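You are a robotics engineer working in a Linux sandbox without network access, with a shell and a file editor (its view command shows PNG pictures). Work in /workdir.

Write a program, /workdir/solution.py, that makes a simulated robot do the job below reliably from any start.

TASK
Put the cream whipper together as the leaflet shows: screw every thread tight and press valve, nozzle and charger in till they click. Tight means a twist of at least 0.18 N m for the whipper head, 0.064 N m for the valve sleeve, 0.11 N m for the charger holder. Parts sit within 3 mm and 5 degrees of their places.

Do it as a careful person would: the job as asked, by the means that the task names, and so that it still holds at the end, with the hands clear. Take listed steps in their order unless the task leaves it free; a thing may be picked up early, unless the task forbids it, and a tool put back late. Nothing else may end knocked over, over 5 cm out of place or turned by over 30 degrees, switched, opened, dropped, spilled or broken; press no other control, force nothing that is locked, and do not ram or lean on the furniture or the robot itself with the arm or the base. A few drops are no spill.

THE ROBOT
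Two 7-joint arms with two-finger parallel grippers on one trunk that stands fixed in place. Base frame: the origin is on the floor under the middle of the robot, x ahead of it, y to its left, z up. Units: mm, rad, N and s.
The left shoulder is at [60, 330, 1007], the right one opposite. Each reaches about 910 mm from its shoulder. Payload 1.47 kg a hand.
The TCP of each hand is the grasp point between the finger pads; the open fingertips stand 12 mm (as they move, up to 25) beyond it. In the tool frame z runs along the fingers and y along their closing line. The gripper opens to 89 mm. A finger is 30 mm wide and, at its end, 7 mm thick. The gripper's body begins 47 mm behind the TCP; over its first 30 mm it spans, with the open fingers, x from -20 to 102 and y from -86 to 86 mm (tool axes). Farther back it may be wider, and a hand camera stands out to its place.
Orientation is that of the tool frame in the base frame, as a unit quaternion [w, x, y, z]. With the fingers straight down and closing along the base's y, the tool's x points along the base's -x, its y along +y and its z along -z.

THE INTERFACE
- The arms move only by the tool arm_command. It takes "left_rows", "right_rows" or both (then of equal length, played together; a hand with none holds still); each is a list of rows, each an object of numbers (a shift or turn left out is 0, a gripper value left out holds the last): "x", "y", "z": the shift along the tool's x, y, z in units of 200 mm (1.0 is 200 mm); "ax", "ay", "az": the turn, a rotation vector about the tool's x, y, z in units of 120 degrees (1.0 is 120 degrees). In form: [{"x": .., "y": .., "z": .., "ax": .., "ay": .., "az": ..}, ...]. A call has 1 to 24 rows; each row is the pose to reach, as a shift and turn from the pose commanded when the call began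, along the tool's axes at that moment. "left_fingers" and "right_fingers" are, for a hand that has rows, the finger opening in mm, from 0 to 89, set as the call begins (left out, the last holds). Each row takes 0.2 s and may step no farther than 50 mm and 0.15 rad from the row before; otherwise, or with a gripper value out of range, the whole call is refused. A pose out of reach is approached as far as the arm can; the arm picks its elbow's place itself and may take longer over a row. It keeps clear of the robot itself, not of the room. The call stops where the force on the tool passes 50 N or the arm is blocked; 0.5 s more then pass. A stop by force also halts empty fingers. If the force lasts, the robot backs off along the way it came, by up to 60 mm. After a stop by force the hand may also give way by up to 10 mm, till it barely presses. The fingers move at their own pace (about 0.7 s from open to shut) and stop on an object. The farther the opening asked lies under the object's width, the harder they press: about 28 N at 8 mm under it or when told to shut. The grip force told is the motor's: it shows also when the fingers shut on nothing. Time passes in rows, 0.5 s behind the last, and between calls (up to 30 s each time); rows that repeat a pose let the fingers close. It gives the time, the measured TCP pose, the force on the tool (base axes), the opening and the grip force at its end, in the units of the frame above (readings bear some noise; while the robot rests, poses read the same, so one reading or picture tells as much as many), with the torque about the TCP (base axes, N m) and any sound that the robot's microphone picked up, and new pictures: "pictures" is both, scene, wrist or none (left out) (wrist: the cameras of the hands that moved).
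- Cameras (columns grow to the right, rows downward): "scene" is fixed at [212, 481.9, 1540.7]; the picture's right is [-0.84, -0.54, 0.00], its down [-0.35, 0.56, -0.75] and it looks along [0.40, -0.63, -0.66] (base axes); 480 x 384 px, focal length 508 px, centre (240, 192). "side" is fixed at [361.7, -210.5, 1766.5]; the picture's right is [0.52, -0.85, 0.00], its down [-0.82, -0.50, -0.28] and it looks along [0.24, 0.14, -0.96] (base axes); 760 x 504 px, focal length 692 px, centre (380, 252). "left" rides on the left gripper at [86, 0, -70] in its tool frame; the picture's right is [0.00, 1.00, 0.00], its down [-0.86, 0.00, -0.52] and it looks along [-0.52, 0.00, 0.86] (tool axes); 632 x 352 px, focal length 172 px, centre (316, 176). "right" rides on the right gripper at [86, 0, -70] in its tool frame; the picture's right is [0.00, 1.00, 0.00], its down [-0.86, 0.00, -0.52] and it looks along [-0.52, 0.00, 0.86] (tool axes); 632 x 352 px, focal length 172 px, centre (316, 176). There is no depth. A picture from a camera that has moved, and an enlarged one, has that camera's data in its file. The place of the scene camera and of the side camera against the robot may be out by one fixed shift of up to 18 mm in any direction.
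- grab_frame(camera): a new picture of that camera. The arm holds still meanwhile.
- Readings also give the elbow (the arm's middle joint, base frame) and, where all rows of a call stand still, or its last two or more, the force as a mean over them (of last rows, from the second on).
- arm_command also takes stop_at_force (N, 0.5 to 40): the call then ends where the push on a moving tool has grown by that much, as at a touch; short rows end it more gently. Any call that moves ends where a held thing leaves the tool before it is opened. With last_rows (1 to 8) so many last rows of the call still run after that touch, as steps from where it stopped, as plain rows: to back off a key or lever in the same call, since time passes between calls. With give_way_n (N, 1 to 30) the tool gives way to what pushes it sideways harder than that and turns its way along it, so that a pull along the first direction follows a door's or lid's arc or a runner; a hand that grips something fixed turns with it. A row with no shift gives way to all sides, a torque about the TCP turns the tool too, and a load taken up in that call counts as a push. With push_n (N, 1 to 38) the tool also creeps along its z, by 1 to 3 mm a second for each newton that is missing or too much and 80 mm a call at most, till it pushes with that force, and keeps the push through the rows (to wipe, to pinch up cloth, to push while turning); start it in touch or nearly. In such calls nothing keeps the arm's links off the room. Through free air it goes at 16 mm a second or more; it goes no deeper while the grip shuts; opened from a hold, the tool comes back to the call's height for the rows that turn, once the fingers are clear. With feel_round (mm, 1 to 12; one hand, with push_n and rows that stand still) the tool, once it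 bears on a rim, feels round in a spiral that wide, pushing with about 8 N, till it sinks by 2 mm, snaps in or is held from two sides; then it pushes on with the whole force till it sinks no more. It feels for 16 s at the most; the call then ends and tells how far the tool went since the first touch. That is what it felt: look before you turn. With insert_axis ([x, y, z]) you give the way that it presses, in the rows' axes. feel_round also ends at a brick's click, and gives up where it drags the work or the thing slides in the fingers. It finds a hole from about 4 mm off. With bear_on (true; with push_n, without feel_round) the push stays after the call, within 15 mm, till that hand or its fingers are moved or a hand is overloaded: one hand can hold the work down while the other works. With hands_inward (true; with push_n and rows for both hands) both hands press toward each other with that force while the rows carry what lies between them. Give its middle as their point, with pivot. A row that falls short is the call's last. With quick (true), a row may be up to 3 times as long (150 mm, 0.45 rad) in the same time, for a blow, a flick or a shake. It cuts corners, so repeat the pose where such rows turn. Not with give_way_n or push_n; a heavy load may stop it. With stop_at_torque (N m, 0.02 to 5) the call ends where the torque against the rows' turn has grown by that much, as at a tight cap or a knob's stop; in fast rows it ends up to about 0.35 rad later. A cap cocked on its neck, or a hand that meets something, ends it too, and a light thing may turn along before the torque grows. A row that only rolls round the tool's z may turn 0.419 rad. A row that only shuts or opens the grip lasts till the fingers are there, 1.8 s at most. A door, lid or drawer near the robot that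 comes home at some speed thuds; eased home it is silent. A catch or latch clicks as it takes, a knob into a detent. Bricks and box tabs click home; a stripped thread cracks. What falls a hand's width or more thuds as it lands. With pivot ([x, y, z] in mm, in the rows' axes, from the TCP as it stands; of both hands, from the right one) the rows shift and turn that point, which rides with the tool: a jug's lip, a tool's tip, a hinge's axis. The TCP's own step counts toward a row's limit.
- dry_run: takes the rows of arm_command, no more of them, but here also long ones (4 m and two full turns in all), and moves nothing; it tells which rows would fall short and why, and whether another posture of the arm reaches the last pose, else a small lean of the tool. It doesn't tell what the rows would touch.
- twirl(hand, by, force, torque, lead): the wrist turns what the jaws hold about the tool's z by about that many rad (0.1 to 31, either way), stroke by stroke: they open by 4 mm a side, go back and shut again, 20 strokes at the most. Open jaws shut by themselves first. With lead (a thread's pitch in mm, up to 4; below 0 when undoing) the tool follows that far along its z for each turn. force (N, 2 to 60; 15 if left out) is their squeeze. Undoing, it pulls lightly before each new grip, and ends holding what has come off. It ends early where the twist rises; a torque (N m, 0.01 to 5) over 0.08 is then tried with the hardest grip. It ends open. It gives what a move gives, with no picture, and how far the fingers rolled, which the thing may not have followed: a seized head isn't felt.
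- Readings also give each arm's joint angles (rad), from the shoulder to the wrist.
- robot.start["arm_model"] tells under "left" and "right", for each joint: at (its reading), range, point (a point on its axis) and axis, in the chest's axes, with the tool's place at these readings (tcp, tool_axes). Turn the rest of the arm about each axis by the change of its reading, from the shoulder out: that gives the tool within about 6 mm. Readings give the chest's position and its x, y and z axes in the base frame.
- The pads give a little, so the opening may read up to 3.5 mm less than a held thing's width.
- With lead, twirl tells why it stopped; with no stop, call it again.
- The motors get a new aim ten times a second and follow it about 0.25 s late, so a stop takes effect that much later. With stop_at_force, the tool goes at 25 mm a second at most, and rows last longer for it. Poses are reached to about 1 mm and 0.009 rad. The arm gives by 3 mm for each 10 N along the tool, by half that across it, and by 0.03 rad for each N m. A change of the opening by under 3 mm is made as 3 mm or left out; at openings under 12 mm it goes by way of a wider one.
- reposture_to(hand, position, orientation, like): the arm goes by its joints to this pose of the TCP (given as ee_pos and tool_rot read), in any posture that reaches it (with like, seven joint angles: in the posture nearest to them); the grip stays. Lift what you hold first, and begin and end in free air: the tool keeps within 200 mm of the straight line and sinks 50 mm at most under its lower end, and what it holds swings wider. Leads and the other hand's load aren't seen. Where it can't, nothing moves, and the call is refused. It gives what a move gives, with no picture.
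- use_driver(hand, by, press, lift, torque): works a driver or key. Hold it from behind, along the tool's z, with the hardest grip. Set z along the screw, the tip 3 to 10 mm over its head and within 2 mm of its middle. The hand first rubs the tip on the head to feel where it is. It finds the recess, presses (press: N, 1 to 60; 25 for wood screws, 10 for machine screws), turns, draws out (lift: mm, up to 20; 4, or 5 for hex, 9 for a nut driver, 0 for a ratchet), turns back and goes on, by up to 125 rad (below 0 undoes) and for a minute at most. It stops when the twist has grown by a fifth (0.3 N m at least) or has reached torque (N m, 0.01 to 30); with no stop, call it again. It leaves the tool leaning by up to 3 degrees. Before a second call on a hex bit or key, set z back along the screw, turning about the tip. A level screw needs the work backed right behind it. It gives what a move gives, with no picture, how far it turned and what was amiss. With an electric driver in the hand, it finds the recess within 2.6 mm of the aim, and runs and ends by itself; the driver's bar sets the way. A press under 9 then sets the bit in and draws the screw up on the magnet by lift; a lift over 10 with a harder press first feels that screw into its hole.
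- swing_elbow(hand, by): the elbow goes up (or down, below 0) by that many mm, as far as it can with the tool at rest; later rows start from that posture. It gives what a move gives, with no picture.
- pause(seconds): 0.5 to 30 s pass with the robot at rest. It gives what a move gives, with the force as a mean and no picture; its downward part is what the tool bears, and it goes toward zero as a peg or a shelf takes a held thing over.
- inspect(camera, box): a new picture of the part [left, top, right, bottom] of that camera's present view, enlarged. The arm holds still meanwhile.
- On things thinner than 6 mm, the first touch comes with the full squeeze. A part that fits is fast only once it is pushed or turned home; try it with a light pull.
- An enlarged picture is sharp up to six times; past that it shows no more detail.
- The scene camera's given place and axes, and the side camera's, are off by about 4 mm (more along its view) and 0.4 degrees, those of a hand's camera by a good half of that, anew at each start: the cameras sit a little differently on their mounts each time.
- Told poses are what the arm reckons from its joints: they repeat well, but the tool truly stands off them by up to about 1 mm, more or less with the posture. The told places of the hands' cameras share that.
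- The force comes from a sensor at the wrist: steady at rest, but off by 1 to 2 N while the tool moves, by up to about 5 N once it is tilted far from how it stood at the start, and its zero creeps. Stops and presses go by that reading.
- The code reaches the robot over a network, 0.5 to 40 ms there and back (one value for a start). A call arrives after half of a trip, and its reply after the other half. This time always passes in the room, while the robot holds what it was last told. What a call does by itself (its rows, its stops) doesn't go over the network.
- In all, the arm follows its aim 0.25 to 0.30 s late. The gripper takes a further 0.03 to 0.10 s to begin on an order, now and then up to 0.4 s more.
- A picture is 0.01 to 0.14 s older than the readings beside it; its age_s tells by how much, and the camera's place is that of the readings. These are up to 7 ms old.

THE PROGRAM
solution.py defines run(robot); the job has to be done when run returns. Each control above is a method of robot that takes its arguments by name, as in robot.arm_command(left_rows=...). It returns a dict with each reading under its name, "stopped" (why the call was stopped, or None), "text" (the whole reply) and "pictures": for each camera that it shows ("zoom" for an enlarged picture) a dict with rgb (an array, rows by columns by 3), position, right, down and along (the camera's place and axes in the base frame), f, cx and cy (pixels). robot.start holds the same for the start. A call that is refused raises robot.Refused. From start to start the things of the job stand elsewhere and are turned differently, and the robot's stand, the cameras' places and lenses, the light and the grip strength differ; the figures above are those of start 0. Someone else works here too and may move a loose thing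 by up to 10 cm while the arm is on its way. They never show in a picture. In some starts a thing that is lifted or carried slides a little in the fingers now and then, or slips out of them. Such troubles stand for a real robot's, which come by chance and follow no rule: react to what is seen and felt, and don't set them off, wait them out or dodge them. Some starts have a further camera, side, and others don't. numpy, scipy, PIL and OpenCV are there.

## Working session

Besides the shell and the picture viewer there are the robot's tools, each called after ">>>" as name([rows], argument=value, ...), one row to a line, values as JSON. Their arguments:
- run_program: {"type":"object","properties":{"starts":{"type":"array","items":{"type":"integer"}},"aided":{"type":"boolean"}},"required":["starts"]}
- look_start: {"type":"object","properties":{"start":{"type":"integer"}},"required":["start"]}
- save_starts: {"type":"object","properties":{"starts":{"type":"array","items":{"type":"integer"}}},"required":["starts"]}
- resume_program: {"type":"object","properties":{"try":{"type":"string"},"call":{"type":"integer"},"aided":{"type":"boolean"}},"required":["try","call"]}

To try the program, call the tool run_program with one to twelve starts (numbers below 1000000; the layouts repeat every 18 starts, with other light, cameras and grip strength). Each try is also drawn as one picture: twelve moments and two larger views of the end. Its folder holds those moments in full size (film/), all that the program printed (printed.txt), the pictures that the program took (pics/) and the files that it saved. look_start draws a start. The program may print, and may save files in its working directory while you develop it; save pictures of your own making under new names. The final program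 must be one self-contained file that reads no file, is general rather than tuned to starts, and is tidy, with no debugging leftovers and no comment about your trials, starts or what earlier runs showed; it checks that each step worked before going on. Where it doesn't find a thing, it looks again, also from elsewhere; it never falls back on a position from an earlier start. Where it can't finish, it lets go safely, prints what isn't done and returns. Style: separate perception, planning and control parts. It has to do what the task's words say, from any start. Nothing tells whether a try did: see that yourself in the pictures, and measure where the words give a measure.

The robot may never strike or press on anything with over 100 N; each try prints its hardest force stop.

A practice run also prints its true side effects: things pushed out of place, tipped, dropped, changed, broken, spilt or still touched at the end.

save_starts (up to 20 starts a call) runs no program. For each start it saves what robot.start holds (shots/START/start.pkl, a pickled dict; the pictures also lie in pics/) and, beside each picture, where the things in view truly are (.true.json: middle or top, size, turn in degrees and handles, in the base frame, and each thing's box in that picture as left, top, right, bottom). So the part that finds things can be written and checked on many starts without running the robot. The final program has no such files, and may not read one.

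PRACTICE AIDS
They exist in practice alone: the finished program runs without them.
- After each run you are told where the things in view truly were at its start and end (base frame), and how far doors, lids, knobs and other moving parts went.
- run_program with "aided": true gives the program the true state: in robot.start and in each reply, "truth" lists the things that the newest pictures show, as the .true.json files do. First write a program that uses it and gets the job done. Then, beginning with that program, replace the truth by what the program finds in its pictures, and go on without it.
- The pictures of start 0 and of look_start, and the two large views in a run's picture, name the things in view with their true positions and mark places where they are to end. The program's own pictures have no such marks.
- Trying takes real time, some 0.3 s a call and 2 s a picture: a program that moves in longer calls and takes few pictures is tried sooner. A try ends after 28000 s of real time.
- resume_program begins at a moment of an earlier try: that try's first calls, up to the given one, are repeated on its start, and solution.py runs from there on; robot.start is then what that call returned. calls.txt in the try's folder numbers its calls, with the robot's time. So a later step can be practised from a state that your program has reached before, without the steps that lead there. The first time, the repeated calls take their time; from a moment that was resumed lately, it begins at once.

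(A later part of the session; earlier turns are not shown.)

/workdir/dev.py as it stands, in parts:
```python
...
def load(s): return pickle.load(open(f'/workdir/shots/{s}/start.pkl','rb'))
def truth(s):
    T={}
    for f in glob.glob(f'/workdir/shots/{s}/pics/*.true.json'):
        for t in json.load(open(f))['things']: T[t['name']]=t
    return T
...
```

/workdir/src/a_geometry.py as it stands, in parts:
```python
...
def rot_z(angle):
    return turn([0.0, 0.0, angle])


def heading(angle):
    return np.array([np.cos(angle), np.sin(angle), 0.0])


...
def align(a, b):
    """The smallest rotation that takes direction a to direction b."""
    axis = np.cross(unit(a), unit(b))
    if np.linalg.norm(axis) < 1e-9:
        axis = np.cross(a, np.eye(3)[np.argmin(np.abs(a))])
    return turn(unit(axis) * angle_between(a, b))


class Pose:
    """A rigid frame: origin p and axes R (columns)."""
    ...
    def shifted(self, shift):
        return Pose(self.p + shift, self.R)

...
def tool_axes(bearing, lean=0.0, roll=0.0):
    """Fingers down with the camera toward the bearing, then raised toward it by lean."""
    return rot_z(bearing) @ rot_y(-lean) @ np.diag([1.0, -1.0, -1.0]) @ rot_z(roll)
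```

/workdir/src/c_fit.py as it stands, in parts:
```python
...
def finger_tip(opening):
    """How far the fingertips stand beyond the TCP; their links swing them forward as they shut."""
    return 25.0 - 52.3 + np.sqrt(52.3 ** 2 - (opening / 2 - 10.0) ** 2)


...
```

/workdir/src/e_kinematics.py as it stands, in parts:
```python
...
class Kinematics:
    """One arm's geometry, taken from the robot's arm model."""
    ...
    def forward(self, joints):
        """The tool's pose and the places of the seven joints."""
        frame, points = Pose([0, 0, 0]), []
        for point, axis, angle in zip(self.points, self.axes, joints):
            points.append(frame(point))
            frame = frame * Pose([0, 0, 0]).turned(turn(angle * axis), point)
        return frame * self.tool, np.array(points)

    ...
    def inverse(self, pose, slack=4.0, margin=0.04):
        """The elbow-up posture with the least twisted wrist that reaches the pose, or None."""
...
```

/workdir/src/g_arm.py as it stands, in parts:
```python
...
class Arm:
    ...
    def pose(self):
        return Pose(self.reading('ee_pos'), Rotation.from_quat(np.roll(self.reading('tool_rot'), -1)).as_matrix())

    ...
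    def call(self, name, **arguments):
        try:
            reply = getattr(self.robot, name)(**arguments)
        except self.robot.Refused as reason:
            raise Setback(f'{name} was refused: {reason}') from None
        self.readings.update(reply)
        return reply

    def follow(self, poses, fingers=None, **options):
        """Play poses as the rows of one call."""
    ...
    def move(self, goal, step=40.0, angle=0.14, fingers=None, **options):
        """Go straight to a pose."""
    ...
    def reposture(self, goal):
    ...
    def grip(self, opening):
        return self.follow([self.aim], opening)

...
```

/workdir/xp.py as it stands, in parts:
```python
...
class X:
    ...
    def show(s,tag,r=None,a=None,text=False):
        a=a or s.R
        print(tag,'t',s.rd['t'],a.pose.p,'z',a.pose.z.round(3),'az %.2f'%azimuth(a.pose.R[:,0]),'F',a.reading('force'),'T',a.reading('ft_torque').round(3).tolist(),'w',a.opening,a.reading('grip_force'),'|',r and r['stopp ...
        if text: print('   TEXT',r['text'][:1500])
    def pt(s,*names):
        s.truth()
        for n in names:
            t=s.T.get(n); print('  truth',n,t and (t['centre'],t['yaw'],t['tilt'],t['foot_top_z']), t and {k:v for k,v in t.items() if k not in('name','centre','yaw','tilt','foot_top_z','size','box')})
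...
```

```bash
cd /workdir; tail -2 runs/012_start3/calls.txt; cut -c1-250 runs/013_start3/printed.txt | head -20
```

```text
59 63.5 s inspect
60 63.6 s grab_frame
push t 64.7 [ 602.2 -390.5  940.8] z [ 0. -0. -1.] az 0.00 F [-1.9  0.8  6.9] T [0.01, 0.07, 0.01] w 56.8 28.0 | None | {}
  truth head ([594.0, -390.0, 929.0], 89.0, 0, [909.0, 949.0]) {}
  truth bottle ([602.0, -390.0, 848.0], -102.0, 0, [780.0, 915.0]) {}
turn t 66.5 [ 602.3 -390.4  940.1] z [ 0.01 -0.   -1.  ] az -0.78 F [-2.   1.3  8.3] T [-0.05, 0.11, 0.01] w 56.8 27.6 | None | {}
  truth head ([596.0, -384.0, 929.0], 44.0, 0, [909.0, 949.0]) {}
  truth bottle ([602.0, -390.0, 848.0], -102.0, 0, [780.0, 915.0]) {}
turn t 68.3 [ 602.1 -390.2  939.3] z [ 0.01 -0.   -1.  ] az -1.57 F [-2.3  1.1  9.5] T [0.0, 0.18, 0.01] w 56.8 27.4 | None | {}
  truth head ([602.0, -381.0, 928.0], -1.0, 0, [908.0, 948.0]) {}
  truth bottle ([602.0, -390.0, 848.0], -103.0, 0, [780.0, 915.0]) {}
grip t 74.8 [ 601.9 -389.7  939.8] z [ 0.02 -0.   -1.  ] az 1.57 F [ 0.4 -0.1 -0.2] T [0.02, 0.02, -0.01] w 56.8 27.9 | None | {}
turn t 76.6 [ 602.7 -389.7  939.5] z [ 0.02 -0.   -1.  ] az 0.79 F [-2.8  0.9  9.6] T [0.08, 0.18, 0.02] w 56.8 27.8 | None | {}
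  truth head ([609.0, -384.0, 928.0], -46.0, 0, [908.0, 948.0]) {}
  truth bottle ([602.0, -390.0, 848.0], -103.0, 0, [780.0, 915.0]) {}
turn t 78.4 [ 603.3 -390.1  938.8] z [ 0.02 -0.   -1.  ] az 0.00 F [-2.3  0.4  9. ] T [-0.05, 0.07, 0.01] w 56.8 27.3 | None | {}
  truth head ([612.0, -390.0, 928.0], -91.0, 0, [907.0, 948.0]) {}
  truth bottle ([603.0, -390.0, 848.0], -104.0, 0, [780.0, 915.0]) {}
turn t 80.2 [ 603.  -390.1  937.6] z [ 0.02 -0.01 -1.  ] az -0.78 F [-2.3  0.7  9.5] T [-0.03, 0.21, 0.01] w 56.8 27.7 | None | {}
  truth head ([609.0, -396.0, 927.0], -136.0, 0, [907.0, 947.0]) {}
  truth bottle ([603.0, -390.0, 848.0], -104.0, 0, [780.0, 915.0]) {}
turn t 82.0 [ 603.  -390.1  936.4] z [ 0.02 -0.   -1.  ] az -1.57 F [-3.1  0.2  9.3] T [0.01, 0.08, 0.03] w 56.8 28.6 | None | {}
```

```bash
cd /workdir; tail -1 runs/013_start3/calls.txt; cat > solution.py <<'E'
import sys; sys.path[:0]=['/workdir']
from xp import *
def roll(a,t,lead=0): return a*Pose([0,0,lead*t/2/np.pi],rot_z(t))
def run(robot):
    x=X(robot,3); R,L=x.R,x.L
    R.grip(89); x.pt('head','bottle'); b=np.array(x.T['bottle']['centre']); b[2]=0
    R.move(Pose(b+[0,0,902+8+21.8],tool_axes(np.pi/2))); x.show('grip',R.grip(45))
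    for stroke in range(3):
        for k in range(4):
            a=R.aim
            r=R.follow([roll(a,np.pi/4*j/6,3) for j in range(1,7)],stop_at_torque=0.15)
            x.show('turn',r); x.pt('head','bottle')
            if r['stopped']: return
        a=R.aim; R.grip(89); R.move(R.aim.shifted([0,0,15])); b=R.aim
        R.follow([roll(b,-np.pi*j/8) for j in range(1,9)]); R.move(roll(a,-np.pi)); x.show('grip',R.grip(45))
E
```

```text
123 129.5 s arm_command
```

>>> resume_program(try="013_start3", call=123, aided=true)

```text
start 3: the program ran to its end; ended at 173 s after 43 calls; force stops 0; side effects: whip head is still touched; picture: runs/014_start3/film.png
truly, at the start (base frame, mm): whipper bottle middle [711.0, -235.0, 847.0], turned -111.0 degrees; red seal middle [662.0, -58.0, 795.0], turned 132.0 degrees; whipper head middle [664.0, -138.0, 800.0], turned 89.0 degrees; blue valve middle [511.0, 136.0, 787.0], turned 127.0 degrees; valve sleeve middle [618.0, 160.0, 791.0], turned -20.0 degrees; star nozzle middle [531.0, 66.0, 788.0], turned -8.0 degrees; cream charger middle [671.0, 179.0, 789.0], turned -131.0 degrees; charger holder middle [556.0, -113.0, 794.0], turned -127.0 degrees; whipper parts board middle [645.0, 27.0, 794.0], turned -89.0 degrees
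truly, at the end (base frame, mm): whipper bottle middle [607.0, -390.0, 848.0], turned -15.0 degrees; whipper head middle [606.0, -398.0, 920.0], turned 173.0 degrees; blue valve middle [511.0, 136.0, 787.0], turned 127.0 degrees; valve sleeve middle [618.0, 160.0, 791.0], turned -20.0 degrees; star nozzle middle [531.0, 66.0, 788.0], turned -8.0 degrees; cream charger middle [671.0, 179.0, 789.0], turned -131.0 degrees; charger holder middle [556.0, -113.0, 794.0], turned -127.0 degrees; leaflet middle [905.0, -215.0, 913.0], turned -90.0 degrees; teaspoon middle [892.0, -526.0, 834.0], turned -75.0 degrees; small black cup middle [898.0, -555.0, 808.0], turned -90.0 degrees; whipper parts board middle [645.0, 28.0, 794.0], turned -89.0 degrees
0], -128.0, 0, [780.0, 915.0]) {}
grip t 145.8 [ 606.9 -386.1  930.5] z [ 0. -0. -1.] az 1.57 F [ 1.   0.  -0.2] T [0.0, 0.1, 0.0] w 56.8 27.7 | None | {}
turn t 147.7 [ 606.6 -385.8  930.3] z [ 0. -0. -1.] az 0.79 F [-0.6  0.5 -0.7] T [0.21, 0.17, 0.01] w 56.8 27.6 | None | {}
  truth head ([599.0, -392.0, 921.0], 130.0, 1, [901.0, 941.0]) {}
  truth bottle ([605.0, -387.0, 848.0], -135.0, 1, [780.0, 916.0]) {}
turn t 149.5 [ 606.7 -385.6  930.1] z [ 0.  0. -1.] az 0.01 F [-0.1  1.  -0.4] T [0.2, 0.08, 0.02] w 56.8 27.8 | None | {}
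  truth head ([597.0, -385.0, 921.0], 85.0, 1, [900.0, 941.0]) {}
  truth bottle ([605.0, -386.0, 848.0], -140.0, 1, [780.0, 916.0]) {}
turn t 151.3 [ 607.3 -385.7  929.6] z [ 0.  0. -1.] az -0.78 F [ 0.7  1.4 -0.5] T [0.13, -0.1, 0.01] w 56.8 28.3 | None | {}
  truth head ([601.0, -378.0, 920.0], 40.0, 1, [900.0, 941.0]) {}
  truth bottle ([606.0, -384.0, 848.0], -150.0, 1, [780.0, 916.0]) {}
turn t 153.1 [ 606.9 -385.2  929.2] z [ 0. -0. -1.] az -1.57 F [ 0.1  0.7 -0.2] T [0.01, 0.05, -0.02] w 56.8 28.4 | None | {}
  truth head ([608.0, -376.0, 920.0], -5.0, 0, [900.0, 940.0]) {}
  truth bottle ([607.0, -384.0, 848.0], 166.0, 0, [780.0, 915.0]) {}
grip t 159.4 [ 606.9 -386.1  929.1] z [ 0.01 -0.   -1.  ] az 1.58 F [0.3 0.2 0. ] T [0.0, -0.06, 0.01] w 56.8 28.1 | None | {}
turn t 161.2 [ 607.3 -385.3  929.3] z [ 0.  0. -1.] az 0.79 F [-0.3  2.9  2. ] T [0.07, 0.05, -0.02] w 56.8 28.0 | None | {}
  truth head ([616.0, -378.0, 920.0], -51.0, 1, [900.0, 941.0]) {}
  truth bottle ([609.0, -383.0, 848.0], 121.0, 1, [780.0, 916.0]) {}
turn t 162.9 [ 608.1 -385.   929.4] z [ 0.  0. -1.] az 0.00 F [1.6 2.4 1.7] T [0.22, -0.08, -0.04] w 56.8 27.5 | None | {}
  truth head ([619.0, -386.0, 920.0], -96.0, 1, [900.0, 941.0]) {}
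  truth bottle ([611.0, -384.0, 848.0], 76.0, 1, [780.0, 916.0]) {}
turn t 164.8 [ 607.5 -384.3  928.8] z [ 0.01  0.   -1.  ] az -0.78 F [1.7 2.6 1.4] T [0.1, -0.12, 0.03] w 56.3 28.2 | None | {}
  truth head ([615.0, -393.0, 920.0], -141.0, 0, [900.0, 940.0]) {}
  truth bottle ([609.0, -385.0, 848.0], 30.0, 0, [780.0, 915.0]) {}
turn t 166.8 [ 607.1 -386.6  928.6] z [ 0.   -0.01 -1.  ] az -1.57 F [ 1.4 -0.2  3. ] T [-0.12, 0.05, 0.02] w 56.3 27.7 | None | {}
  truth head ([606.0, -398.0, 920.0], 173.0, 0, [900.0, 941.0]) {}
  truth bottle ([607.0, -389.0, 848.0], -15.0, 0, [780.0, 916.0]) {}
grip t 172.8 [ 607.4 -385.5  928.1] z [ 0. -0. -1.] az 1.57 F [ 1.6 -0.2  0.4] T [0.01, 0.06, -0.01] w 56.3 27.8 | None | {}
```

```bash
cd /workdir; cut -c1-250 runs/014_start3/printed.txt | head -22
```

```text
  truth head ([608.0, -377.0, 922.0], -5.0, 0, [902.0, 942.0]) {}
  truth bottle ([607.0, -386.0, 847.0], -116.0, 0, [780.0, 915.0]) {}
grip t 132.6 [ 606.9 -386.5  932.4] z [ 0.  0. -1.] az 1.58 F [ 0.4  0.  -0.2] T [-0.02, 0.05, 0.0] w 56.8 27.4 | None | {}
turn t 134.4 [ 607.5 -386.3  932.4] z [ 0.01 -0.01 -1.  ] az 0.79 F [ 2.  -0.7  0.9] T [-0.08, -0.1, -0.01] w 56.8 27.8 | None | {}
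  truth head ([615.0, -380.0, 922.0], -50.0, 0, [902.0, 943.0]) {}
  truth bottle ([608.0, -386.0, 848.0], -124.0, 0, [780.0, 915.0]) {}
turn t 136.2 [ 607.  -386.3  932. ] z [ 0. -0. -1.] az 0.00 F [ 1.7 -1.4  2.4] T [-0.13, 0.06, 0.02] w 56.8 27.5 | None | {}
  truth head ([616.0, -387.0, 922.0], -95.0, 0, [902.0, 942.0]) {}
  truth bottle ([608.0, -387.0, 848.0], -126.0, 0, [780.0, 915.0]) {}
turn t 138.0 [ 607.1 -386.4  931.6] z [ 0. -0. -1.] az -0.78 F [ 1.9 -1.4  2.3] T [0.01, 0.03, 0.03] w 56.8 27.9 | None | {}
  truth head ([613.0, -394.0, 921.0], -140.0, 0, [901.0, 942.0]) {}
  truth bottle ([608.0, -387.0, 848.0], -127.0, 0, [780.0, 915.0]) {}
turn t 139.8 [ 607.3 -386.2  931.3] z [-0. -0. -1.] az -1.57 F [ 1.2 -0.8  2.4] T [0.02, 0.11, 0.0] w 56.8 27.7 | None | {}
  truth head ([606.0, -396.0, 921.0], 175.0, 0, [901.0, 941.0]) {}
  truth bottle ([607.0, -387.0, 848.0], -128.0, 0, [780.0, 915.0]) {}
grip t 145.8 [ 606.9 -386.1  930.5] z [ 0. -0. -1.] az 1.57 F [ 1.   0.  -0.2] T [0.0, 0.1, 0.0] w 56.8 27.7 | None | {}
turn t 147.7 [ 606.6 -385.8  930.3] z [ 0. -0. -1.] az 0.79 F [-0.6  0.5 -0.7] T [0.21, 0.17, 0.01] w 56.8 27.6 | None | {}
  truth head ([599.0, -392.0, 921.0], 130.0, 1, [901.0, 941.0]) {}
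  truth bottle ([605.0, -387.0, 848.0], -135.0, 1, [780.0, 916.0]) {}
turn t 149.5 [ 606.7 -385.6  930.1] z [ 0.  0. -1.] az 0.01 F [-0.1  1.  -0.4] T [0.2, 0.08, 0.02] w 56.8 27.8 | None | {}
  truth head ([597.0, -385.0, 921.0], 85.0, 1, [900.0, 941.0]) {}
  truth bottle ([605.0, -386.0, 848.0], -140.0, 1, [780.0, 916.0]) {}
```

```bash
cd /workdir
tail -1 runs/014_start3/calls.txt; cat > solution.py <<'E'
import sys; sys.path[:0]=['/workdir']
from xp import *
def roll(a,t,lead=0): return a*Pose([0,0,lead*t/2/np.pi],rot_z(t))
def run(robot):
    x=X(robot,3); R,L=x.R,x.L
    R.grip(89); x.pt('head','bottle'); b=np.array(x.T['bottle']['centre']); b[2]=0
    a=Pose(b+[0,0,900+12+21.8],tool_axes(np.radians(84)))
    R.move(a); x.show('grip',R.grip(45)); x.pt('head','bottle')
    a=a.shifted([0,0,-9]); x.show('push',R.move(a,step=3))
    for k in range(16):
        a=roll(a,0.1)
        r=R.follow([a]*3)
        x.show('turn',r); x.pt('head','bottle')
E
```

```text
166 172.8 s arm_command
```

>>> resume_program(try="014_start3", call=166, aided=true)

```text
start 3: the program ran to its end; ended at 197 s after 38 calls; force stops 0; side effects: whip head is still touched; picture: runs/015_start3/film.png
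truly, at the start (base frame, mm): whipper bottle middle [711.0, -235.0, 847.0], turned -111.0 degrees; red seal middle [662.0, -58.0, 795.0], turned 132.0 degrees; whipper head middle [664.0, -138.0, 800.0], turned 89.0 degrees; blue valve middle [511.0, 136.0, 787.0], turned 127.0 degrees; valve sleeve middle [618.0, 160.0, 791.0], turned -20.0 degrees; star nozzle middle [531.0, 66.0, 788.0], turned -8.0 degrees; cream charger middle [671.0, 179.0, 789.0], turned -131.0 degrees; charger holder middle [556.0, -113.0, 794.0], turned -127.0 degrees; whipper parts board middle [645.0, 27.0, 794.0], turned -89.0 degrees
truly, at the end (base frame, mm): whipper bottle middle [611.0, -390.0, 847.0], turned -88.0 degrees; whipper head middle [602.0, -390.0, 920.0], turned 93.0 degrees; blue valve middle [511.0, 136.0, 787.0], turned 127.0 degrees; valve sleeve middle [618.0, 160.0, 791.0], turned -20.0 degrees; star nozzle middle [531.0, 66.0, 788.0], turned -8.0 degrees; cream charger middle [671.0, 179.0, 789.0], turned -131.0 degrees; charger holder middle [556.0, -113.0, 794.0], turned -127.0 degrees; teaspoon middle [892.0, -526.0, 834.0], turned -75.0 degrees; leaflet middle [905.0, -215.0, 913.0], turned -90.0 degrees; small black cup middle [898.0, -555.0, 808.0], turned -90.0 degrees; whipper parts board middle [645.0, 28.0, 794.0], turned -89.0 degrees; pineapple piece middle [1034.0, -482.0, 814.0], turned 98.0 degrees; pineapple piece middle [1030.0, -501.0, 814.0], turned -24.0 degrees; pineapple piece middle [1025.0, -508.0, 806.0], turned -31.0 degrees
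None | {}
  truth head ([605.0, -395.0, 920.0], 140.0, 0, [900.0, 940.0]) {}
  truth bottle ([610.0, -388.0, 847.0], -42.0, 0, [780.0, 915.0]) {}
turn t 187.0 [ 609.1 -389.5  922.2] z [ 0.  0. -1.] az 0.67 F [ 0.3  0.5 10.2] T [-0.04, 0.01, 0.07] w 56.0 28.0 | None | {}
  truth head ([604.0, -395.0, 920.0], 138.0, 0, [900.0, 940.0]) {}
  truth bottle ([610.0, -388.0, 847.0], -45.0, 0, [780.0, 915.0]) {}
turn t 188.2 [ 609.1 -389.3  922.2] z [ 0.  0. -1.] az 0.57 F [ 0.9  0.2 10.4] T [-0.08, -0.04, 0.16] w 56.0 28.0 | None | {}
  truth head ([604.0, -395.0, 920.0], 133.0, 0, [900.0, 940.0]) {}
  truth bottle ([610.0, -389.0, 847.0], -49.0, 0, [780.0, 915.0]) {}
turn t 189.4 [ 609.4 -389.2  922.2] z [ 0.  0. -1.] az 0.47 F [ 1.5  0.9 10.2] T [-0.14, -0.03, 0.16] w 56.0 28.2 | None | {}
  truth head ([604.0, -394.0, 920.0], 128.0, 0, [900.0, 940.0]) {}
  truth bottle ([611.0, -389.0, 847.0], -54.0, 0, [780.0, 915.0]) {}
turn t 190.6 [ 609.7 -389.7  922.2] z [ 0.  0. -1.] az 0.37 F [ 1.6  0.2 10.4] T [-0.15, 0.04, 0.14] w 56.0 27.8 | None | {}
  truth head ([603.0, -394.0, 920.0], 122.0, 0, [900.0, 940.0]) {}
  truth bottle ([611.0, -389.0, 847.0], -60.0, 0, [780.0, 915.0]) {}
turn t 191.8 [ 608.9 -389.9  922.2] z [ 0.  0. -1.] az 0.27 F [-1.5  0.1 11.2] T [-0.08, -0.06, 0.07] w 56.0 28.3 | None | {}
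  truth head ([602.0, -394.0, 920.0], 116.0, 0, [900.0, 940.0]) {}
  truth bottle ([610.0, -390.0, 847.0], -66.0, 0, [780.0, 915.0]) {}
turn t 193.0 [ 609.1 -390.2  922.2] z [ 0.  0. -1.] az 0.18 F [ 1.5  0.2 10.7] T [-0.07, -0.04, 0.12] w 56.0 27.1 | None | {}
  truth head ([602.0, -393.0, 920.0], 111.0, 0, [900.0, 940.0]) {}
  truth bottle ([611.0, -390.0, 847.0], -71.0, 0, [780.0, 915.0]) {}
turn t 194.2 [ 608.8 -390.8  922.2] z [ 0.  0. -1.] az 0.07 F [ 1.2 -1.5 10.6] T [-0.09, -0.02, 0.1] w 56.0 27.9 | None | {}
  truth head ([602.0, -393.0, 920.0], 105.0, 0, [900.0, 940.0]) {}
  truth bottle ([610.0, -391.0, 847.0], -77.0, 0, [780.0, 915.0]) {}
turn t 195.4 [ 608.7 -389.2  922.2] z [-0.  0. -1.] az -0.02 F [-0.7  0.3 10.7] T [-0.07, -0.03, 0.12] w 56.0 27.8 | None | {}
  truth head ([602.0, -391.0, 920.0], 99.0, 0, [900.0, 940.0]) {}
  truth bottle ([610.0, -389.0, 847.0], -82.0, 0, [780.0, 915.0]) {}
turn t 196.6 [ 608.9 -389.3  922.2] z [-0.  0. -1.] az -0.13 F [ 1.7  0.8 10.2] T [-0.12, 0.02, 0.11] w 56.0 28.2 | None | {}
  truth head ([602.0, -390.0, 920.0], 93.0, 0, [900.0, 940.0]) {}
  truth bottle ([611.0, -390.0, 847.0], -88.0, 0, [780.0, 915.0]) {}
```

```bash
cd /workdir; cut -c1-250 runs/015_start3/printed.txt | head -32
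```

```text
  truth head ([607.0, -398.0, 920.0], 173.0, 0, [900.0, 940.0]) {}
  truth bottle ([608.0, -390.0, 847.0], -15.0, 0, [780.0, 915.0]) {}
grip t 176.1 [ 607.5 -390.8  933.4] z [ 0. -0. -1.] az 1.46 F [-0.1  0.  -0.5] T [-0.01, 0.03, 0.01] w 56.8 27.4 | None | {}
  truth head ([607.0, -398.0, 920.0], 173.0, 0, [900.0, 940.0]) {}
  truth bottle ([608.0, -390.0, 847.0], -15.0, 0, [780.0, 915.0]) {}
push t 177.4 [ 609.  -390.7  933.2] z [ 0.01 -0.   -1.  ] az 1.46 F [-2.9  0.1 12.3] T [0.01, 0.15, -0.01] w 56.8 27.8 | None | {}
turn t 178.6 [ 608.3 -389.7  924.4] z [-0. -0. -1.] az 1.37 F [-2.8  0.  12.2] T [0.05, 0.22, 0.02] w 56.8 28.1 | None | {}
  truth head ([607.0, -397.0, 920.0], 170.0, 0, [900.0, 940.0]) {}
  truth bottle ([608.0, -389.0, 848.0], -17.0, 0, [780.0, 915.0]) {}
turn t 179.8 [ 608.4 -388.4  923.4] z [ 0.  0. -1.] az 1.28 F [-0.6  1.3 10. ] T [0.02, 0.09, 0.07] w 56.8 28.0 | None | {}
  truth head ([607.0, -396.0, 920.0], 166.0, 0, [900.0, 940.0]) {}
  truth bottle ([609.0, -387.0, 847.0], -21.0, 0, [780.0, 915.0]) {}
turn t 181.0 [ 608.8 -388.5  922.2] z [ 0.  0. -1.] az 1.17 F [-0.4  1.5  8.8] T [-0.04, 0.07, 0.09] w 56.8 27.7 | None | {}
  truth head ([607.0, -395.0, 920.0], 162.0, 0, [900.0, 940.0]) {}
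  truth bottle ([609.0, -387.0, 847.0], -23.0, 0, [780.0, 915.0]) {}
turn t 182.2 [ 609.1 -389.2  922.2] z [-0.  0. -1.] az 1.07 F [-0.9  0.8  9.7] T [-0.08, 0.03, 0.06] w 56.8 28.2 | None | {}
  truth head ([606.0, -396.0, 920.0], 157.0, 0, [900.0, 940.0]) {}
  truth bottle ([610.0, -388.0, 848.0], -27.0, 0, [780.0, 915.0]) {}
turn t 183.4 [ 609.3 -388.4  922.2] z [ 0.  0. -1.] az 0.98 F [1.  0.9 9.4] T [-0.03, -0.03, 0.12] w 56.8 28.0 | None | {}
  truth head ([606.0, -395.0, 920.0], 151.0, 0, [900.0, 940.0]) {}
  truth bottle ([610.0, -387.0, 847.0], -32.0, 0, [780.0, 915.0]) {}
turn t 184.6 [ 609.4 -389.4  922.1] z [ 0.  0. -1.] az 0.87 F [0.3 0.1 9.5] T [-0.06, 0.0, 0.15] w 56.8 27.4 | None | {}
  truth head ([605.0, -395.0, 920.0], 146.0, 0, [900.0, 940.0]) {}
  truth bottle ([610.0, -388.0, 847.0], -37.0, 0, [780.0, 915.0]) {}
turn t 185.8 [ 609.3 -389.3  922.1] z [ 0.  0. -1.] az 0.77 F [2.1 0.7 8.4] T [-0.07, -0.03, 0.09] w 56.8 28.0 | None | {}
  truth head ([605.0, -395.0, 920.0], 140.0, 0, [900.0, 940.0]) {}
  truth bottle ([610.0, -388.0, 847.0], -42.0, 0, [780.0, 915.0]) {}
turn t 187.0 [ 609.1 -389.5  922.2] z [ 0.  0. -1.] az 0.67 F [ 0.3  0.5 10.2] T [-0.04, 0.01, 0.07] w 56.0 28.0 | None | {}
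  truth head ([604.0, -395.0, 920.0], 138.0, 0, [900.0, 940.0]) {}
  truth bottle ([610.0, -388.0, 847.0], -45.0, 0, [780.0, 915.0]) {}
turn t 188.2 [ 609.1 -389.3  922.2] z [ 0.  0. -1.] az 0.57 F [ 0.9  0.2 10.4] T [-0.08, -0.04, 0.16] w 56.0 28.0 | None | {}
  truth head ([604.0, -395.0, 920.0], 133.0, 0, [900.0, 940.0]) {}
```

```bash
cd /workdir
cat > t1.py <<'E'
from dev import *
from e_kinematics import *
s=load(3)
K={h:Kinematics(s['arm_model'][h],Pose(s['chest position'],np.array(s['chest axes']).T)) for h in('left','right')}
for site in [(490,-250),(490,-350),(540,-300),(590,-250),(590,-320),(640,-250)]:
    for lean in(np.pi/2,np.pi/2-0.15):
      for b in (-110,-90,-75,-60,-45,-30,-15,0):
        R=tool_axes(np.radians(b),lean); P=Pose(np.r_[site,850]-10*R[:,2],R)
        q=K['left'].inverse(P)
        if q is not None:
            _,J=K['left'].forward(q); print(site,round(lean,2),b,q,'elbow',J[3].round(),'wrist',J[5].round())
for s in range(18):
    T=truth(s); print(s,' '.join('%s(%d,%d)'%(n.split()[-1][:3],*t['centre'][:2]) for n,t in T.items() if n.split()[-1] in('bottle','seal','head','valve','sleeve','nozzle','charger','holder','board','scale')))
E
python t1.py
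```

```text
(490, -250) 1.57 -110 [ 0.6   1.05  0.    1.34  1.76  1.4  -2.41] elbow [ 292.  172. 1106.] wrist [530.   9. 907.]
(490, -250) 1.57 -90 [ 0.6   1.4   0.    1.07 -1.08 -1.21  0.58] elbow [ 306.  162. 1006.] wrist [532.   7. 786.]
(490, -250) 1.57 -75 [ 0.71  1.22  0.    1.51 -0.64 -1.23  0.24] elbow [ 283.  139. 1058.] wrist [441.   3. 776.]
(490, -250) 1.57 -60 [ 0.86  1.16  0.    1.67 -0.2  -1.26  0.06] elbow [ 249.  110. 1076.] wrist [365. -25. 774.]
(490, -250) 1.57 -45 [ 1.03  1.16  0.    1.66  0.25 -1.26 -0.08] elbow [ 210.   82. 1075.] wrist [304. -73. 774.]
(490, -250) 1.57 -30 [ 1.17  1.23  0.    1.47  0.7  -1.23 -0.28] elbow [ 174.   59. 1054.] wrist [ 257. -140.  777.]
(490, -250) 1.57 -15 [ 1.28  1.44  0.    0.97  1.14 -1.21 -0.65] elbow [147.  45. 994.] wrist [ 230. -228.  789.]
(490, -250) 1.57 0 [ 1.26  1.01  0.    1.41 -1.81  1.37  2.45] elbow [ 146.   67. 1117.] wrist [ 233. -202.  909.]
(490, -250) 1.42 -110 [ 0.62  0.97  0.    1.38  1.66  1.27 -2.35] elbow [ 281.  172. 1129.] wrist [523.  -0. 941.]
(490, -250) 1.42 -90 [ 0.59  1.26  0.    1.2  -1.19 -1.09  0.63] elbow [ 306.  166. 1045.] wrist [535.  13. 828.]
(490, -250) 1.42 -75 [ 0.7   1.09  0.    1.62 -0.7  -1.08  0.27] elbow [ 278.  148. 1096.] wrist [441.  11. 816.]
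(490, -250) 1.42 -60 [ 0.86  1.03  0.    1.79 -0.21 -1.1   0.07] elbow [ 242.  120. 1114.] wrist [362. -18. 813.]
(490, -250) 1.42 -45 [ 1.03  1.03  0.    1.78  0.27 -1.1  -0.09] elbow [ 203.   91. 1112.] wrist [298. -67. 814.]
(490, -250) 1.42 -30 [ 1.19  1.11  0.    1.58  0.76 -1.08 -0.31] elbow [ 167.   65. 1091.] wrist [ 249. -138.  817.]
(490, -250) 1.42 -15 [ 1.29  1.3   0.    1.11  1.25 -1.1  -0.69] elbow [ 143.   45. 1034.] wrist [ 224. -229.  831.]
(490, -250) 1.42 0 [ 1.24  0.94  0.    1.45 -1.71  1.23  2.38] elbow [ 148.   78. 1138.] wrist [ 244. -198.  943.]
(490, -350) 1.57 -110 [ 0.74  1.32  0.    0.86  1.8   1.26 -2.22] elbow [ 280.  130. 1029.] wrist [521. -88. 896.]
(490, -350) 1.57 -75 [ 0.83  1.44  0.    1.   -0.6  -0.97  0.37] elbow [261. 111. 992.] wrist [450. -95. 779.]
(490, -350) 1.57 -60 [ 0.98  1.35  0.    1.22 -0.08 -1.    0.04] elbow [ 225.   83. 1020.] wrist [ 364. -126.  774.]
(490, -350) 1.57 -45 [ 1.14  1.4   0.    1.11  0.43 -0.98 -0.25] elbow [ 184.   59. 1006.] wrist [ 295. -182.  776.]
(490, -350) 1.57 -15 [ 1.24  1.16  0.    1.14 -1.99  1.14  2.39] elbow [ 155.   56. 1076.] wrist [ 255. -234.  906.]
(490, -350) 1.42 -110 [ 0.75  1.24  0.    0.92  1.67  1.15 -2.14] elbow [ 275.  129. 1053.] wrist [515. -95. 929.]
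(490, -350) 1.42 -75 [ 0.82  1.29  0.    1.17 -0.67 -0.85  0.41] elbow [ 263.  114. 1038.] wrist [450. -87. 819.]
(490, -350) 1.42 -60 [ 0.98  1.21  0.    1.38 -0.09 -0.86  0.05] elbow [ 223.   87. 1063.] wrist [ 360. -119.  813.]
(490, -350) 1.42 -45 [ 1.15  1.25  0.    1.28  0.49 -0.85 -0.28] elbow [ 181.   61. 1050.] wrist [ 288. -177.  816.]
(490, -350) 1.42 -15 [ 1.22  1.09  0.    1.17 -1.87  1.01  2.3 ] elbow [ 158.   63. 1096.] wrist [ 267. -231.  938.]
(490, -350) 1.42 0 [ 1.28  1.39  0.    0.66 -1.56  1.25  2.02] elbow [ 145.   44. 1009.] wrist [ 241. -282.  921.]
(540, -300) 1.57 -110 [ 0.63  1.37  0.    0.78  1.72  1.34 -2.16] elbow [ 301.  156. 1014.] wrist [569. -37. 892.]
(540, -300) 1.57 -75 [ 0.7   1.46  0.    0.96 -0.75 -1.    0.47] elbow [288. 140. 988.] wrist [507. -43. 782.]
(540, -300) 1.57 -60 [ 0.84  1.32  0.    1.28 -0.24 -1.04  0.12] elbow [ 258.  108. 1028.] wrist [420. -73. 775.]
(540, -300) 1.57 -45 [ 1.    1.32  0.    1.27  0.25 -1.04 -0.13] elbow [ 220.   80. 1028.] wrist [ 351. -125.  775.]
(540, -300) 1.57 -30 [ 1.15  1.47  0.    0.94  0.77 -1.   -0.48] elbow [182.  59. 985.] wrist [ 300. -202.  783.]
(540, -300) 1.57 0 [ 1.2   1.26  0.    0.97 -1.8   1.28  2.26] elbow [ 167.   55. 1047.] wrist [ 283. -242.  898.]
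(540, -300) 1.42 -110 [ 0.64  1.28  0.    0.85  1.59  1.25 -2.11] elbow [ 297.  153. 1042.] wrist [563. -45. 927.]
(540, -300) 1.42 -75 [ 0.68  1.31  0.    1.13 -0.84 -0.88  0.51] elbow [ 290.  142. 1033.] wrist [508. -36. 823.]
(540, -300) 1.42 -60 [ 0.84  1.18  0.    1.43 -0.27 -0.9   0.14] elbow [ 255.  114. 1069.] wrist [416. -65. 814.]
(540, -300) 1.42 -45 [ 1.01  1.18  0.    1.42  0.28 -0.9  -0.14] elbow [ 216.   84. 1069.] wrist [ 345. -120.  814.]
(540, -300) 1.42 -30 [ 1.16  1.31  0.    1.11  0.86 -0.88 -0.53] elbow [ 179.   58. 1031.] wrist [ 292. -201.  823.]
(540, -300) 1.42 -15 [ 1.11  1.    0.    1.33 -2.    0.95  2.41] elbow [ 182.   84. 1122.] wrist [ 316. -187.  944.]
(540, -300) 1.42 0 [ 1.18  1.18  0.    1.02 -1.68  1.17  2.19] elbow [ 170.   61. 1070.] wrist [ 293. -238.  932.]
(590, -250) 1.57 -75 [ 0.56  1.55  0.    0.76 -0.94 -1.    0.64] elbow [309. 173. 962.] wrist [567.  10. 789.]
(590, -250) 1.57 -60 [ 0.7   1.33  0.    1.26 -0.4  -1.05  0.21] elbow [ 287.  138. 1027.] wrist [475. -20. 776.]
(590, -250) 1.57 -45 [ 0.86  1.29  0.    1.34  0.08 -1.07 -0.04] elbow [ 254.  106. 1037.] wrist [406. -71. 774.]
(590, -250) 1.57 -30 [ 1.01  1.37  0.    1.16  0.57 -1.04 -0.32] elbow [ 218.   78. 1015.] wrist [ 356. -142.  778.]
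(590, -250) 1.57 0 [ 1.09  1.15  0.    1.16 -1.91  1.23  2.37] elbow [ 193.   73. 1079.] wrist [ 333. -197.  905.]
(590, -250) 1.42 -110 [ 0.53  1.39  0.    0.65  1.52  1.34 -2.02] elbow [ 317.  179. 1007.] wrist [611.   7. 921.]
(590, -250) 1.42 -90 [ 0.61  1.02  0.    1.3   1.9   1.02 -2.36] elbow [ 287.  171. 1116.] wrist [536.  -4. 942.]
(590, -250) 1.42 -75 [ 0.55  1.37  0.    0.97 -1.04 -0.9   0.68] elbow [ 313.  173. 1013.] wrist [568.  16. 830.]
(590, -250) 1.42 -60 [ 0.69  1.19  0.    1.41 -0.45 -0.92  0.23] elbow [ 285.  144. 1068.] wrist [472. -12. 815.]
(590, -250) 1.42 -45 [ 0.86  1.16  0.    1.49  0.09 -0.92 -0.04] elbow [ 249.  111. 1077.] wrist [400. -65. 813.]
(590, -250) 1.42 -30 [ 1.02  1.23  0.    1.31  0.64 -0.91 -0.35] elbow [ 213.   79. 1056.] wrist [ 348. -140.  818.]
(590, -250) 1.42 0 [ 1.07  1.08  0.    1.2  -1.79  1.1   2.29] elbow [ 195.   81. 1100.] wrist [ 343. -193.  938.]
(590, -320) 1.57 -60 [ 0.79  1.54  0.    0.82 -0.36 -0.82  0.25] elbow [268. 122. 965.] wrist [478. -88. 776.]
(590, -320) 1.57 -45 [ 0.95  1.51  0.    0.89  0.22 -0.84 -0.15] elbow [232.  89. 973.] wrist [ 400. -147.  775.]
(590, -320) 1.42 -90 [ 0.71  1.2   0.    0.97  1.88  0.91 -2.22] elbow [ 282.  140. 1064.] wrist [530. -73. 934.]
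(590, -320) 1.42 -60 [ 0.78  1.35  0.    1.06 -0.4  -0.73  0.27] elbow [ 272.  121. 1019.] wrist [475. -81. 816.]
(590, -320) 1.42 -45 [ 0.95  1.33  0.    1.11  0.25 -0.73 -0.16] elbow [ 232.   87. 1026.] wrist [ 394. -141.  814.]
(590, -320) 1.42 -15 [ 1.05  1.16  0.    1.03 -1.96  0.86  2.28] elbow [ 205.   79. 1075.] wrist [ 367. -201.  937.]
(640, -250) 1.57 -90 [ 0.55  1.26  0.    0.96  1.93  1.14 -2.3 ] elbow [ 311.  175. 1046.] wrist [583.   7. 901.]
(640, -250) 1.57 -60 [ 0.63  1.5   0.    0.9  -0.55 -0.9   0.36] elbow [300. 156. 977.] wrist [535. -14. 779.]
(640, -250) 1.57 -45 [ 0.79  1.4   0.    1.1   0.   -0.94 -0.  ] elbow [ 271.  119. 1004.] wrist [458. -68. 774.]
(640, -250) 1.57 -30 [ 0.94  1.5   0.    0.89  0.55 -0.9  -0.36] elbow [234.  90. 977.] wrist [ 404. -145.  779.]
(640, -250) 1.57 0 [ 1.02  1.26  0.    0.96 -1.93  1.14  2.3 ] elbow [ 215.   79. 1046.] wrist [ 383. -193.  901.]
(640, -250) 1.42 -90 [ 0.57  1.19  0.    0.99  1.79  1.02 -2.2 ] elbow [ 306.  172. 1067.] wrist [579.  -3. 933.]
(640, -250) 1.42 -60 [ 0.62  1.33  0.    1.1  -0.62 -0.79  0.39] elbow [ 302.  158. 1027.] wrist [533.  -6. 819.]
(640, -250) 1.42 -45 [ 0.79  1.25  0.    1.28  0.   -0.81 -0.  ] elbow [ 269.  122. 1049.] wrist [452. -62. 813.]
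(640, -250) 1.42 -30 [ 0.95  1.33  0.    1.1   0.62 -0.79 -0.39] elbow [ 232.   88. 1026.] wrist [ 396. -143.  819.]
(640, -250) 1.42 0 [ 1.    1.19  0.    0.99 -1.79  1.02  2.2 ] elbow [ 218.   84. 1067.] wrist [ 393. -189.  933.]
0 bot(659,-172) sea(489,-59) hea(666,-51) val(707,148) sle(546,-48) noz(686,213) cha(561,47) hol(647,53) boa(595,75)
1 bot(708,-292) sea(531,-135) hea(686,-177) val(600,-190) sle(693,129) noz(609,109) cha(542,27) hol(726,74) boa(648,-33)
2 bot(611,-212) sea(491,-156) hea(612,-6) val(466,182) sle(671,-84) noz(465,89) cha(553,183) hol(660,106) boa(545,25) sca(790,120)
3 bot(711,-235) sea(662,-58) hea(664,-138) val(511,136) sle(618,160) noz(531,66) cha(671,179) hol(556,-113) boa(645,27)
4 bot(620,-285) sea(636,-163) hea(479,-123) val(704,-163) sle(580,22) noz(510,118) cha(541,-10) hol(487,-225) boa(572,-16)
5 bot(597,-176) sea(518,-201) hea(630,11) val(631,234) sle(523,-108) noz(444,79) cha(674,-72) hol(570,236) boa(545,75)
6 bot(670,-124) sea(560,-31) hea(528,120) val(750,128) sle(688,-23) noz(576,259) cha(700,267) hol(646,157)
7 bot(625,-49) sea(621,66) hea(509,-66) val(738,184) sle(461,224) noz(491,189) cha(546,267) hol(702,275) boa(595,175)
8 bot(657,-213) sea(575,6) hea(742,-81) val(661,90) sle(742,-169) noz(553,181) cha(581,-121) hol(677,172)
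9 bot(665,-282) sea(561,106) hea(562,-231) val(707,126) sle(585,-4) noz(641,133) cha(734,-263) hol(577,-70)
10 bot(637,-69) sea(640,-179) hea(622,53) val(514,3) sle(459,268) noz(515,76) cha(619,322) hol(705,-53) boa(598,192)
11 bot(616,-86) sea(484,4) hea(663,24) val(587,139) sle(604,320) noz(661,335) cha(545,201) hol(633,92) boa(615,174)
12 bot(686,-60) sea(570,338) hea(552,10) val(650,47) sle(518,96) noz(520,231) cha(731,291) hol(519,191) boa(639,188)
13 bot(691,-221) sea(601,-124) hea(644,199) val(529,111) sle(539,-105) noz(707,151) cha(760,-56) hol(601,-270) boa(645,25)
14 bot(661,-144) sea(741,-31) hea(647,96) val(519,-7) sle(610,-76) noz(726,137) cha(607,298) hol(524,36)
15 bot(658,-165) sea(557,-202) hea(514,-58) val(676,-86) sle(721,-65) noz(480,21) cha(477,102) hol(467,197) boa(595,75)
16 bot(710,-231) sea(552,184) hea(597,-152) val(582,10) sle(652,-39) noz(509,20) cha(614,168) hol(513,-26) boa(662,12)
17 bot(646,-125) sea(504,-60) hea(657,260) val(497,254) sle(717,5) noz(571,-46) cha(558,-120) hol(502,71) boa(608,107)
```

```bash
cd /workdir
cat > t1.py <<'E'
from dev import *
from e_kinematics import *
s=load(3)
K={h:Kinematics(s['arm_model'][h],Pose(s['chest position'],np.array(s['chest axes']).T)) for h in('left','right')}
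for site in [(500,-380),(590,-320),(640,-280)]:
      for b in (-75,-60,-50,-40,-30,-15):
        R=tool_axes(np.radians(b),np.radians(70),np.pi); P=Pose(np.r_[site,870]-10*R[:,2],R)
        q=K['left'].inverse(P)
        if q is not None:
            _,J=K['left'].forward(q); print('L',site,b,q,'elbow',J[3].round(),'wrist',J[5].round())
      for b in (0,30,50,70,90,110,130):
        R=tool_axes(np.radians(b),np.pi/2); P=Pose(np.r_[site,955]-19*R[:,2],R)
        q=K['right'].inverse(P)
        if q is not None:
            _,J=K['right'].forward(q); print('R',site,b,q,'elbow',J[3].round(),'wrist',J[5].round())
E
python t1.py
```

```text
L (500, -380) -75 [ 0.8   1.27  0.    0.9  -1.21 -0.51 -2.17] elbow [ 266.  118. 1044.] wrist [ 494. -117.  918.]
L (500, -380) -50 [ 1.13  1.13  0.    1.25  0.52 -0.5   2.77] elbow [ 183.   70. 1085.] wrist [ 308. -194.  891.]
L (500, -380) -40 [ 1.25  1.33  0.    0.73  1.41 -0.52  1.96] elbow [ 155.   48. 1025.] wrist [ 262. -272.  930.]
L (500, -380) -30 [ 1.1   1.01  0.    1.14 -1.85  0.56 -1.03] elbow [ 186.   84. 1117.] wrist [ 335. -210.  995.]
L (500, -380) -15 [ 1.19  1.15  0.    0.92 -1.53  0.85 -1.21] elbow [ 168.   62. 1079.] wrist [ 294. -251.  983.]
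R (500, -380) 30 [-0.72  0.58 -0.    2.57 -1.24 -1.58 -0.02] elbow [ 215. -465. 1223.] wrist [ 269. -512.  879.]
R (500, -380) 50 [-0.76  0.18 -0.    2.47  1.51  1.6  -2.65] elbow [ 134. -401. 1286.] wrist [ 301. -561. 1022.]
R (500, -380) 70 [-0.74  0.4  -0.    2.13  1.24  1.79 -2.57] elbow [ 180. -440. 1256.] wrist [ 370. -616. 1019.]
R (500, -380) 90 [-0.67  0.63 -0.    1.76  1.04  2.01 -2.51] elbow [ 228. -464. 1213.] wrist [ 455. -646. 1016.]
R (500, -380) 110 [-0.58  0.87 -0.    1.33  0.9   2.27 -2.46] elbow [ 276. -471. 1155.] wrist [ 546. -646. 1014.]
R (500, -380) 130 [-0.47  1.2  -0.    0.76  0.85  2.59 -2.37] elbow [ 321. -462. 1065.] wrist [ 630. -618. 1009.]
L (590, -320) -75 [0.83 1.01 0.   1.13 1.93 0.48 0.99] elbow [ 247.  126. 1117.] wrist [ 470. -117.  997.]
L (590, -320) -60 [ 0.76  1.15  0.    1.2  -0.6  -0.49 -2.7 ] elbow [ 270.  131. 1079.] wrist [486. -74. 893.]
L (590, -320) -40 [ 1.04  1.17  0.    1.15  0.72 -0.49  2.6 ] elbow [ 208.   80. 1074.] wrist [ 363. -180.  897.]
L (590, -320) -15 [ 1.02  1.08  0.    1.03 -1.67  0.7  -1.14] elbow [ 210.   89. 1099.] wrist [ 385. -194.  988.]
R (590, -320) 30 [-0.4   0.64 -0.    2.4  -0.93 -1.51  0.08] elbow [ 259. -414. 1212.] wrist [ 363. -458.  879.]
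R (590, -320) 50 [-0.51  0.78 -0.    2.01 -1.39 -1.51  0.34] elbow [ 273. -448. 1179.] wrist [ 439. -540.  883.]
R (590, -320) 70 [-0.52  0.49 -0.    1.99  1.44  1.67 -2.49] elbow [ 221. -421. 1240.] wrist [ 456. -554. 1016.]
R (590, -320) 90 [-0.49  0.75 -0.    1.57  1.22  1.92 -2.38] elbow [ 270. -442. 1186.] wrist [ 538. -586. 1010.]
R (590, -320) 110 [-0.43  1.09 -0.    0.98  1.13  2.24 -2.23] elbow [ 318. -449. 1097.] wrist [ 624. -591. 1001.]
L (640, -280) -75 [0.73 1.04 0.   1.09 1.81 0.56 1.07] elbow [ 269.  144. 1109.] wrist [516. -76. 992.]
L (640, -280) -60 [ 0.63  1.23  0.    1.   -0.99 -0.48 -2.36] elbow [ 298.  158. 1056.] wrist [556. -28. 907.]
L (640, -280) -50 [ 0.76  1.13  0.    1.27 -0.23 -0.48 -2.98] elbow [ 268.  132. 1086.] wrist [478. -68. 887.]
L (640, -280) -40 [ 0.9   1.14  0.    1.23  0.42 -0.48  2.83] elbow [ 239.  104. 1082.] wrist [ 421. -127.  890.]
L (640, -280) -30 [ 1.03  1.33  0.    0.73  1.37 -0.48  1.98] elbow [ 213.   75. 1025.] wrist [ 387. -215.  929.]
L (640, -280) -15 [ 0.91  1.06  0.    1.06 -1.75  0.62 -1.1 ] elbow [ 232.  107. 1104.] wrist [ 436. -155.  990.]
R (640, -280) 0 [ 0.16  0.62  0.    2.44  0.16 -1.49 -0.01] elbow [ 271. -296. 1214.] wrist [ 374. -279.  879.]
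R (640, -280) 30 [-0.25  0.68 -0.    2.27 -0.79 -1.44  0.13] elbow [ 279. -387. 1201.] wrist [ 415. -422.  880.]
R (640, -280) 50 [-0.38  0.84 -0.    1.88 -1.28 -1.44  0.41] elbow [ 295. -424. 1164.] wrist [ 492. -503.  885.]
R (640, -280) 70 [-0.39  0.56 -0.    1.88  1.54  1.6  -2.45] elbow [ 246. -407. 1227.] wrist [ 503. -513. 1013.]
R (640, -280) 90 [-0.39  0.84 -0.    1.42  1.31  1.87 -2.3 ] elbow [ 294. -426. 1164.] wrist [ 583. -546. 1006.]
```

```bash
cd /workdir; cat >> xp.py <<'E'
def roll(a,t,lead=0): return a*Pose([0,0,lead*t/2/np.pi],rot_z(t))
def V(x,y,z=0.): return np.array([x,y,z],float)
SITE=V(590,-320)
def pick(x,A,c,az,r,xoff=0,floor=780,op=None):
    """c centre of part; the pad's middle lies xoff toward the part's top"""
    Rv=tool_axes(np.radians(az)); p=V(*c[:2])+heading(np.radians(az))*xoff
    g=Pose(p+[0,0,floor+1.5+finger_tip(2*r)],Rv)
    x.show('above',A.reposture(g.shifted([0,0,90])),A)
    A.move(g,fingers=op or 2*r+14); x.show('grip',A.grip(max(0,2*r-10)),A)
    held=A.pose.inverse()*Pose(V(*c[:2],floor+r),align(UP,heading(np.radians(az))))
    held.p[1]=0
    x.show('lift',A.move(g.shifted([0,0,45])),A); return held
def put(x,A,p,az,r,floor):
    g=Pose(p+[0,0,floor+1.5+finger_tip(2*r)],tool_axes(np.radians(az)))
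    A.move(g.shifted([0,0,35])); x.show('down',A.move(g),A); A.grip(2*r+12); A.move(g.shifted([0,0,110]))
E
cat > solution.py <<'E'
import sys; sys.path[:0]=['/workdir']
from xp import *
def run(robot):
    x=X(robot,3); R,L=x.R,x.L; T=x.truth()
    b=V(711,-235); Rv=tool_axes(1.2)
    R.reposture(Pose(b+[0,0,1000],Rv)); R.move(Pose(b+[0,0,923],Rv),fingers=70); R.grip(30)
    R.move(Pose(b+[0,0,933],Rv)); R.move(Pose(SITE+[0,0,933],Rv)); R.move(Pose(SITE+[0,0,920],Rv),stop_at_force=2); R.grip(70); R.move(Pose(SITE+[0,0,1020],Rv))
    pick(x,L,V(618,160),-110,11); put(x,L,V(595,10),-90,11,790)
    pick(x,L,V(671,179),139,9); put(x,L,V(655,20),90,9,790)
    x.pt('sleeve','charger','bottle')
    Rl=tool_axes(np.radians(-40),np.radians(70),np.pi); b=V(*x.T['bottle']['centre'][:2],872)
    g=Pose(b-8*Rl[:,2],Rl); L.grip(89)
    x.show('L pre',L.reposture(g.shifted(V(0,0,70)-70*Rl[:,2])),L)
    x.show('L in',L.move(g.shifted(-60*Rl[:,2])),L)
    x.show('L in',L.move(g,stop_at_force=5),L)
    x.show('L grip',L.grip(45),L); x.pt('bottle')
    cv2.imwrite('l0.png',L.call('grab_frame',camera='left')['pictures']['left']['rgb'][:,:,::-1])
    site=V(*x.T['bottle']['centre'][:2]); mid=V(690,-260)
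    s=V(662,-58); Rv=tool_axes(np.pi/2)
    x.show('above',R.reposture(Pose(s+[0,0,930],Rv)))
    R.move(Pose(s+[0,0,793.5+24.8],Rv),fingers=54); R.grip(26)
    R.move(Pose(s+[0,0,860],Rv)); Rv=tool_axes(0); R.move(Pose(mid+[0,0,860],Rv)); R.move(Pose(mid+[0,0,955],Rv))
    x.show('near',R.move(Pose(site+[0,0,950],Rv)))
    x.show('down',R.move(Pose(site+[0,0,930],Rv),step=2,stop_at_force=2))
    R.grip(54); R.move(Pose(site+[0,0,1000],Rv)); x.pt('seal','bottle')
    h=V(673,-138); Rh=tool_axes(0.0)
    R.move(Pose(h+[0,0,1000],Rh)); R.move(Pose(h+[0,0,780+8+21.8],Rh),fingers=72); R.grip(45)
    R.move(Pose(h+[0,0,825],Rh)); R.move(Pose(mid+[0,0,825],Rh)); R.move(Pose(mid+[0,0,960],Rh))
    x.show('near',R.move(Pose(site+[0,0,956],Rh)))
    x.show('down',R.move(Pose(site+[0,0,920],Rh),step=2,stop_at_force=5)); x.pt('head','bottle','seal')
E
```

```text
(no output)
```

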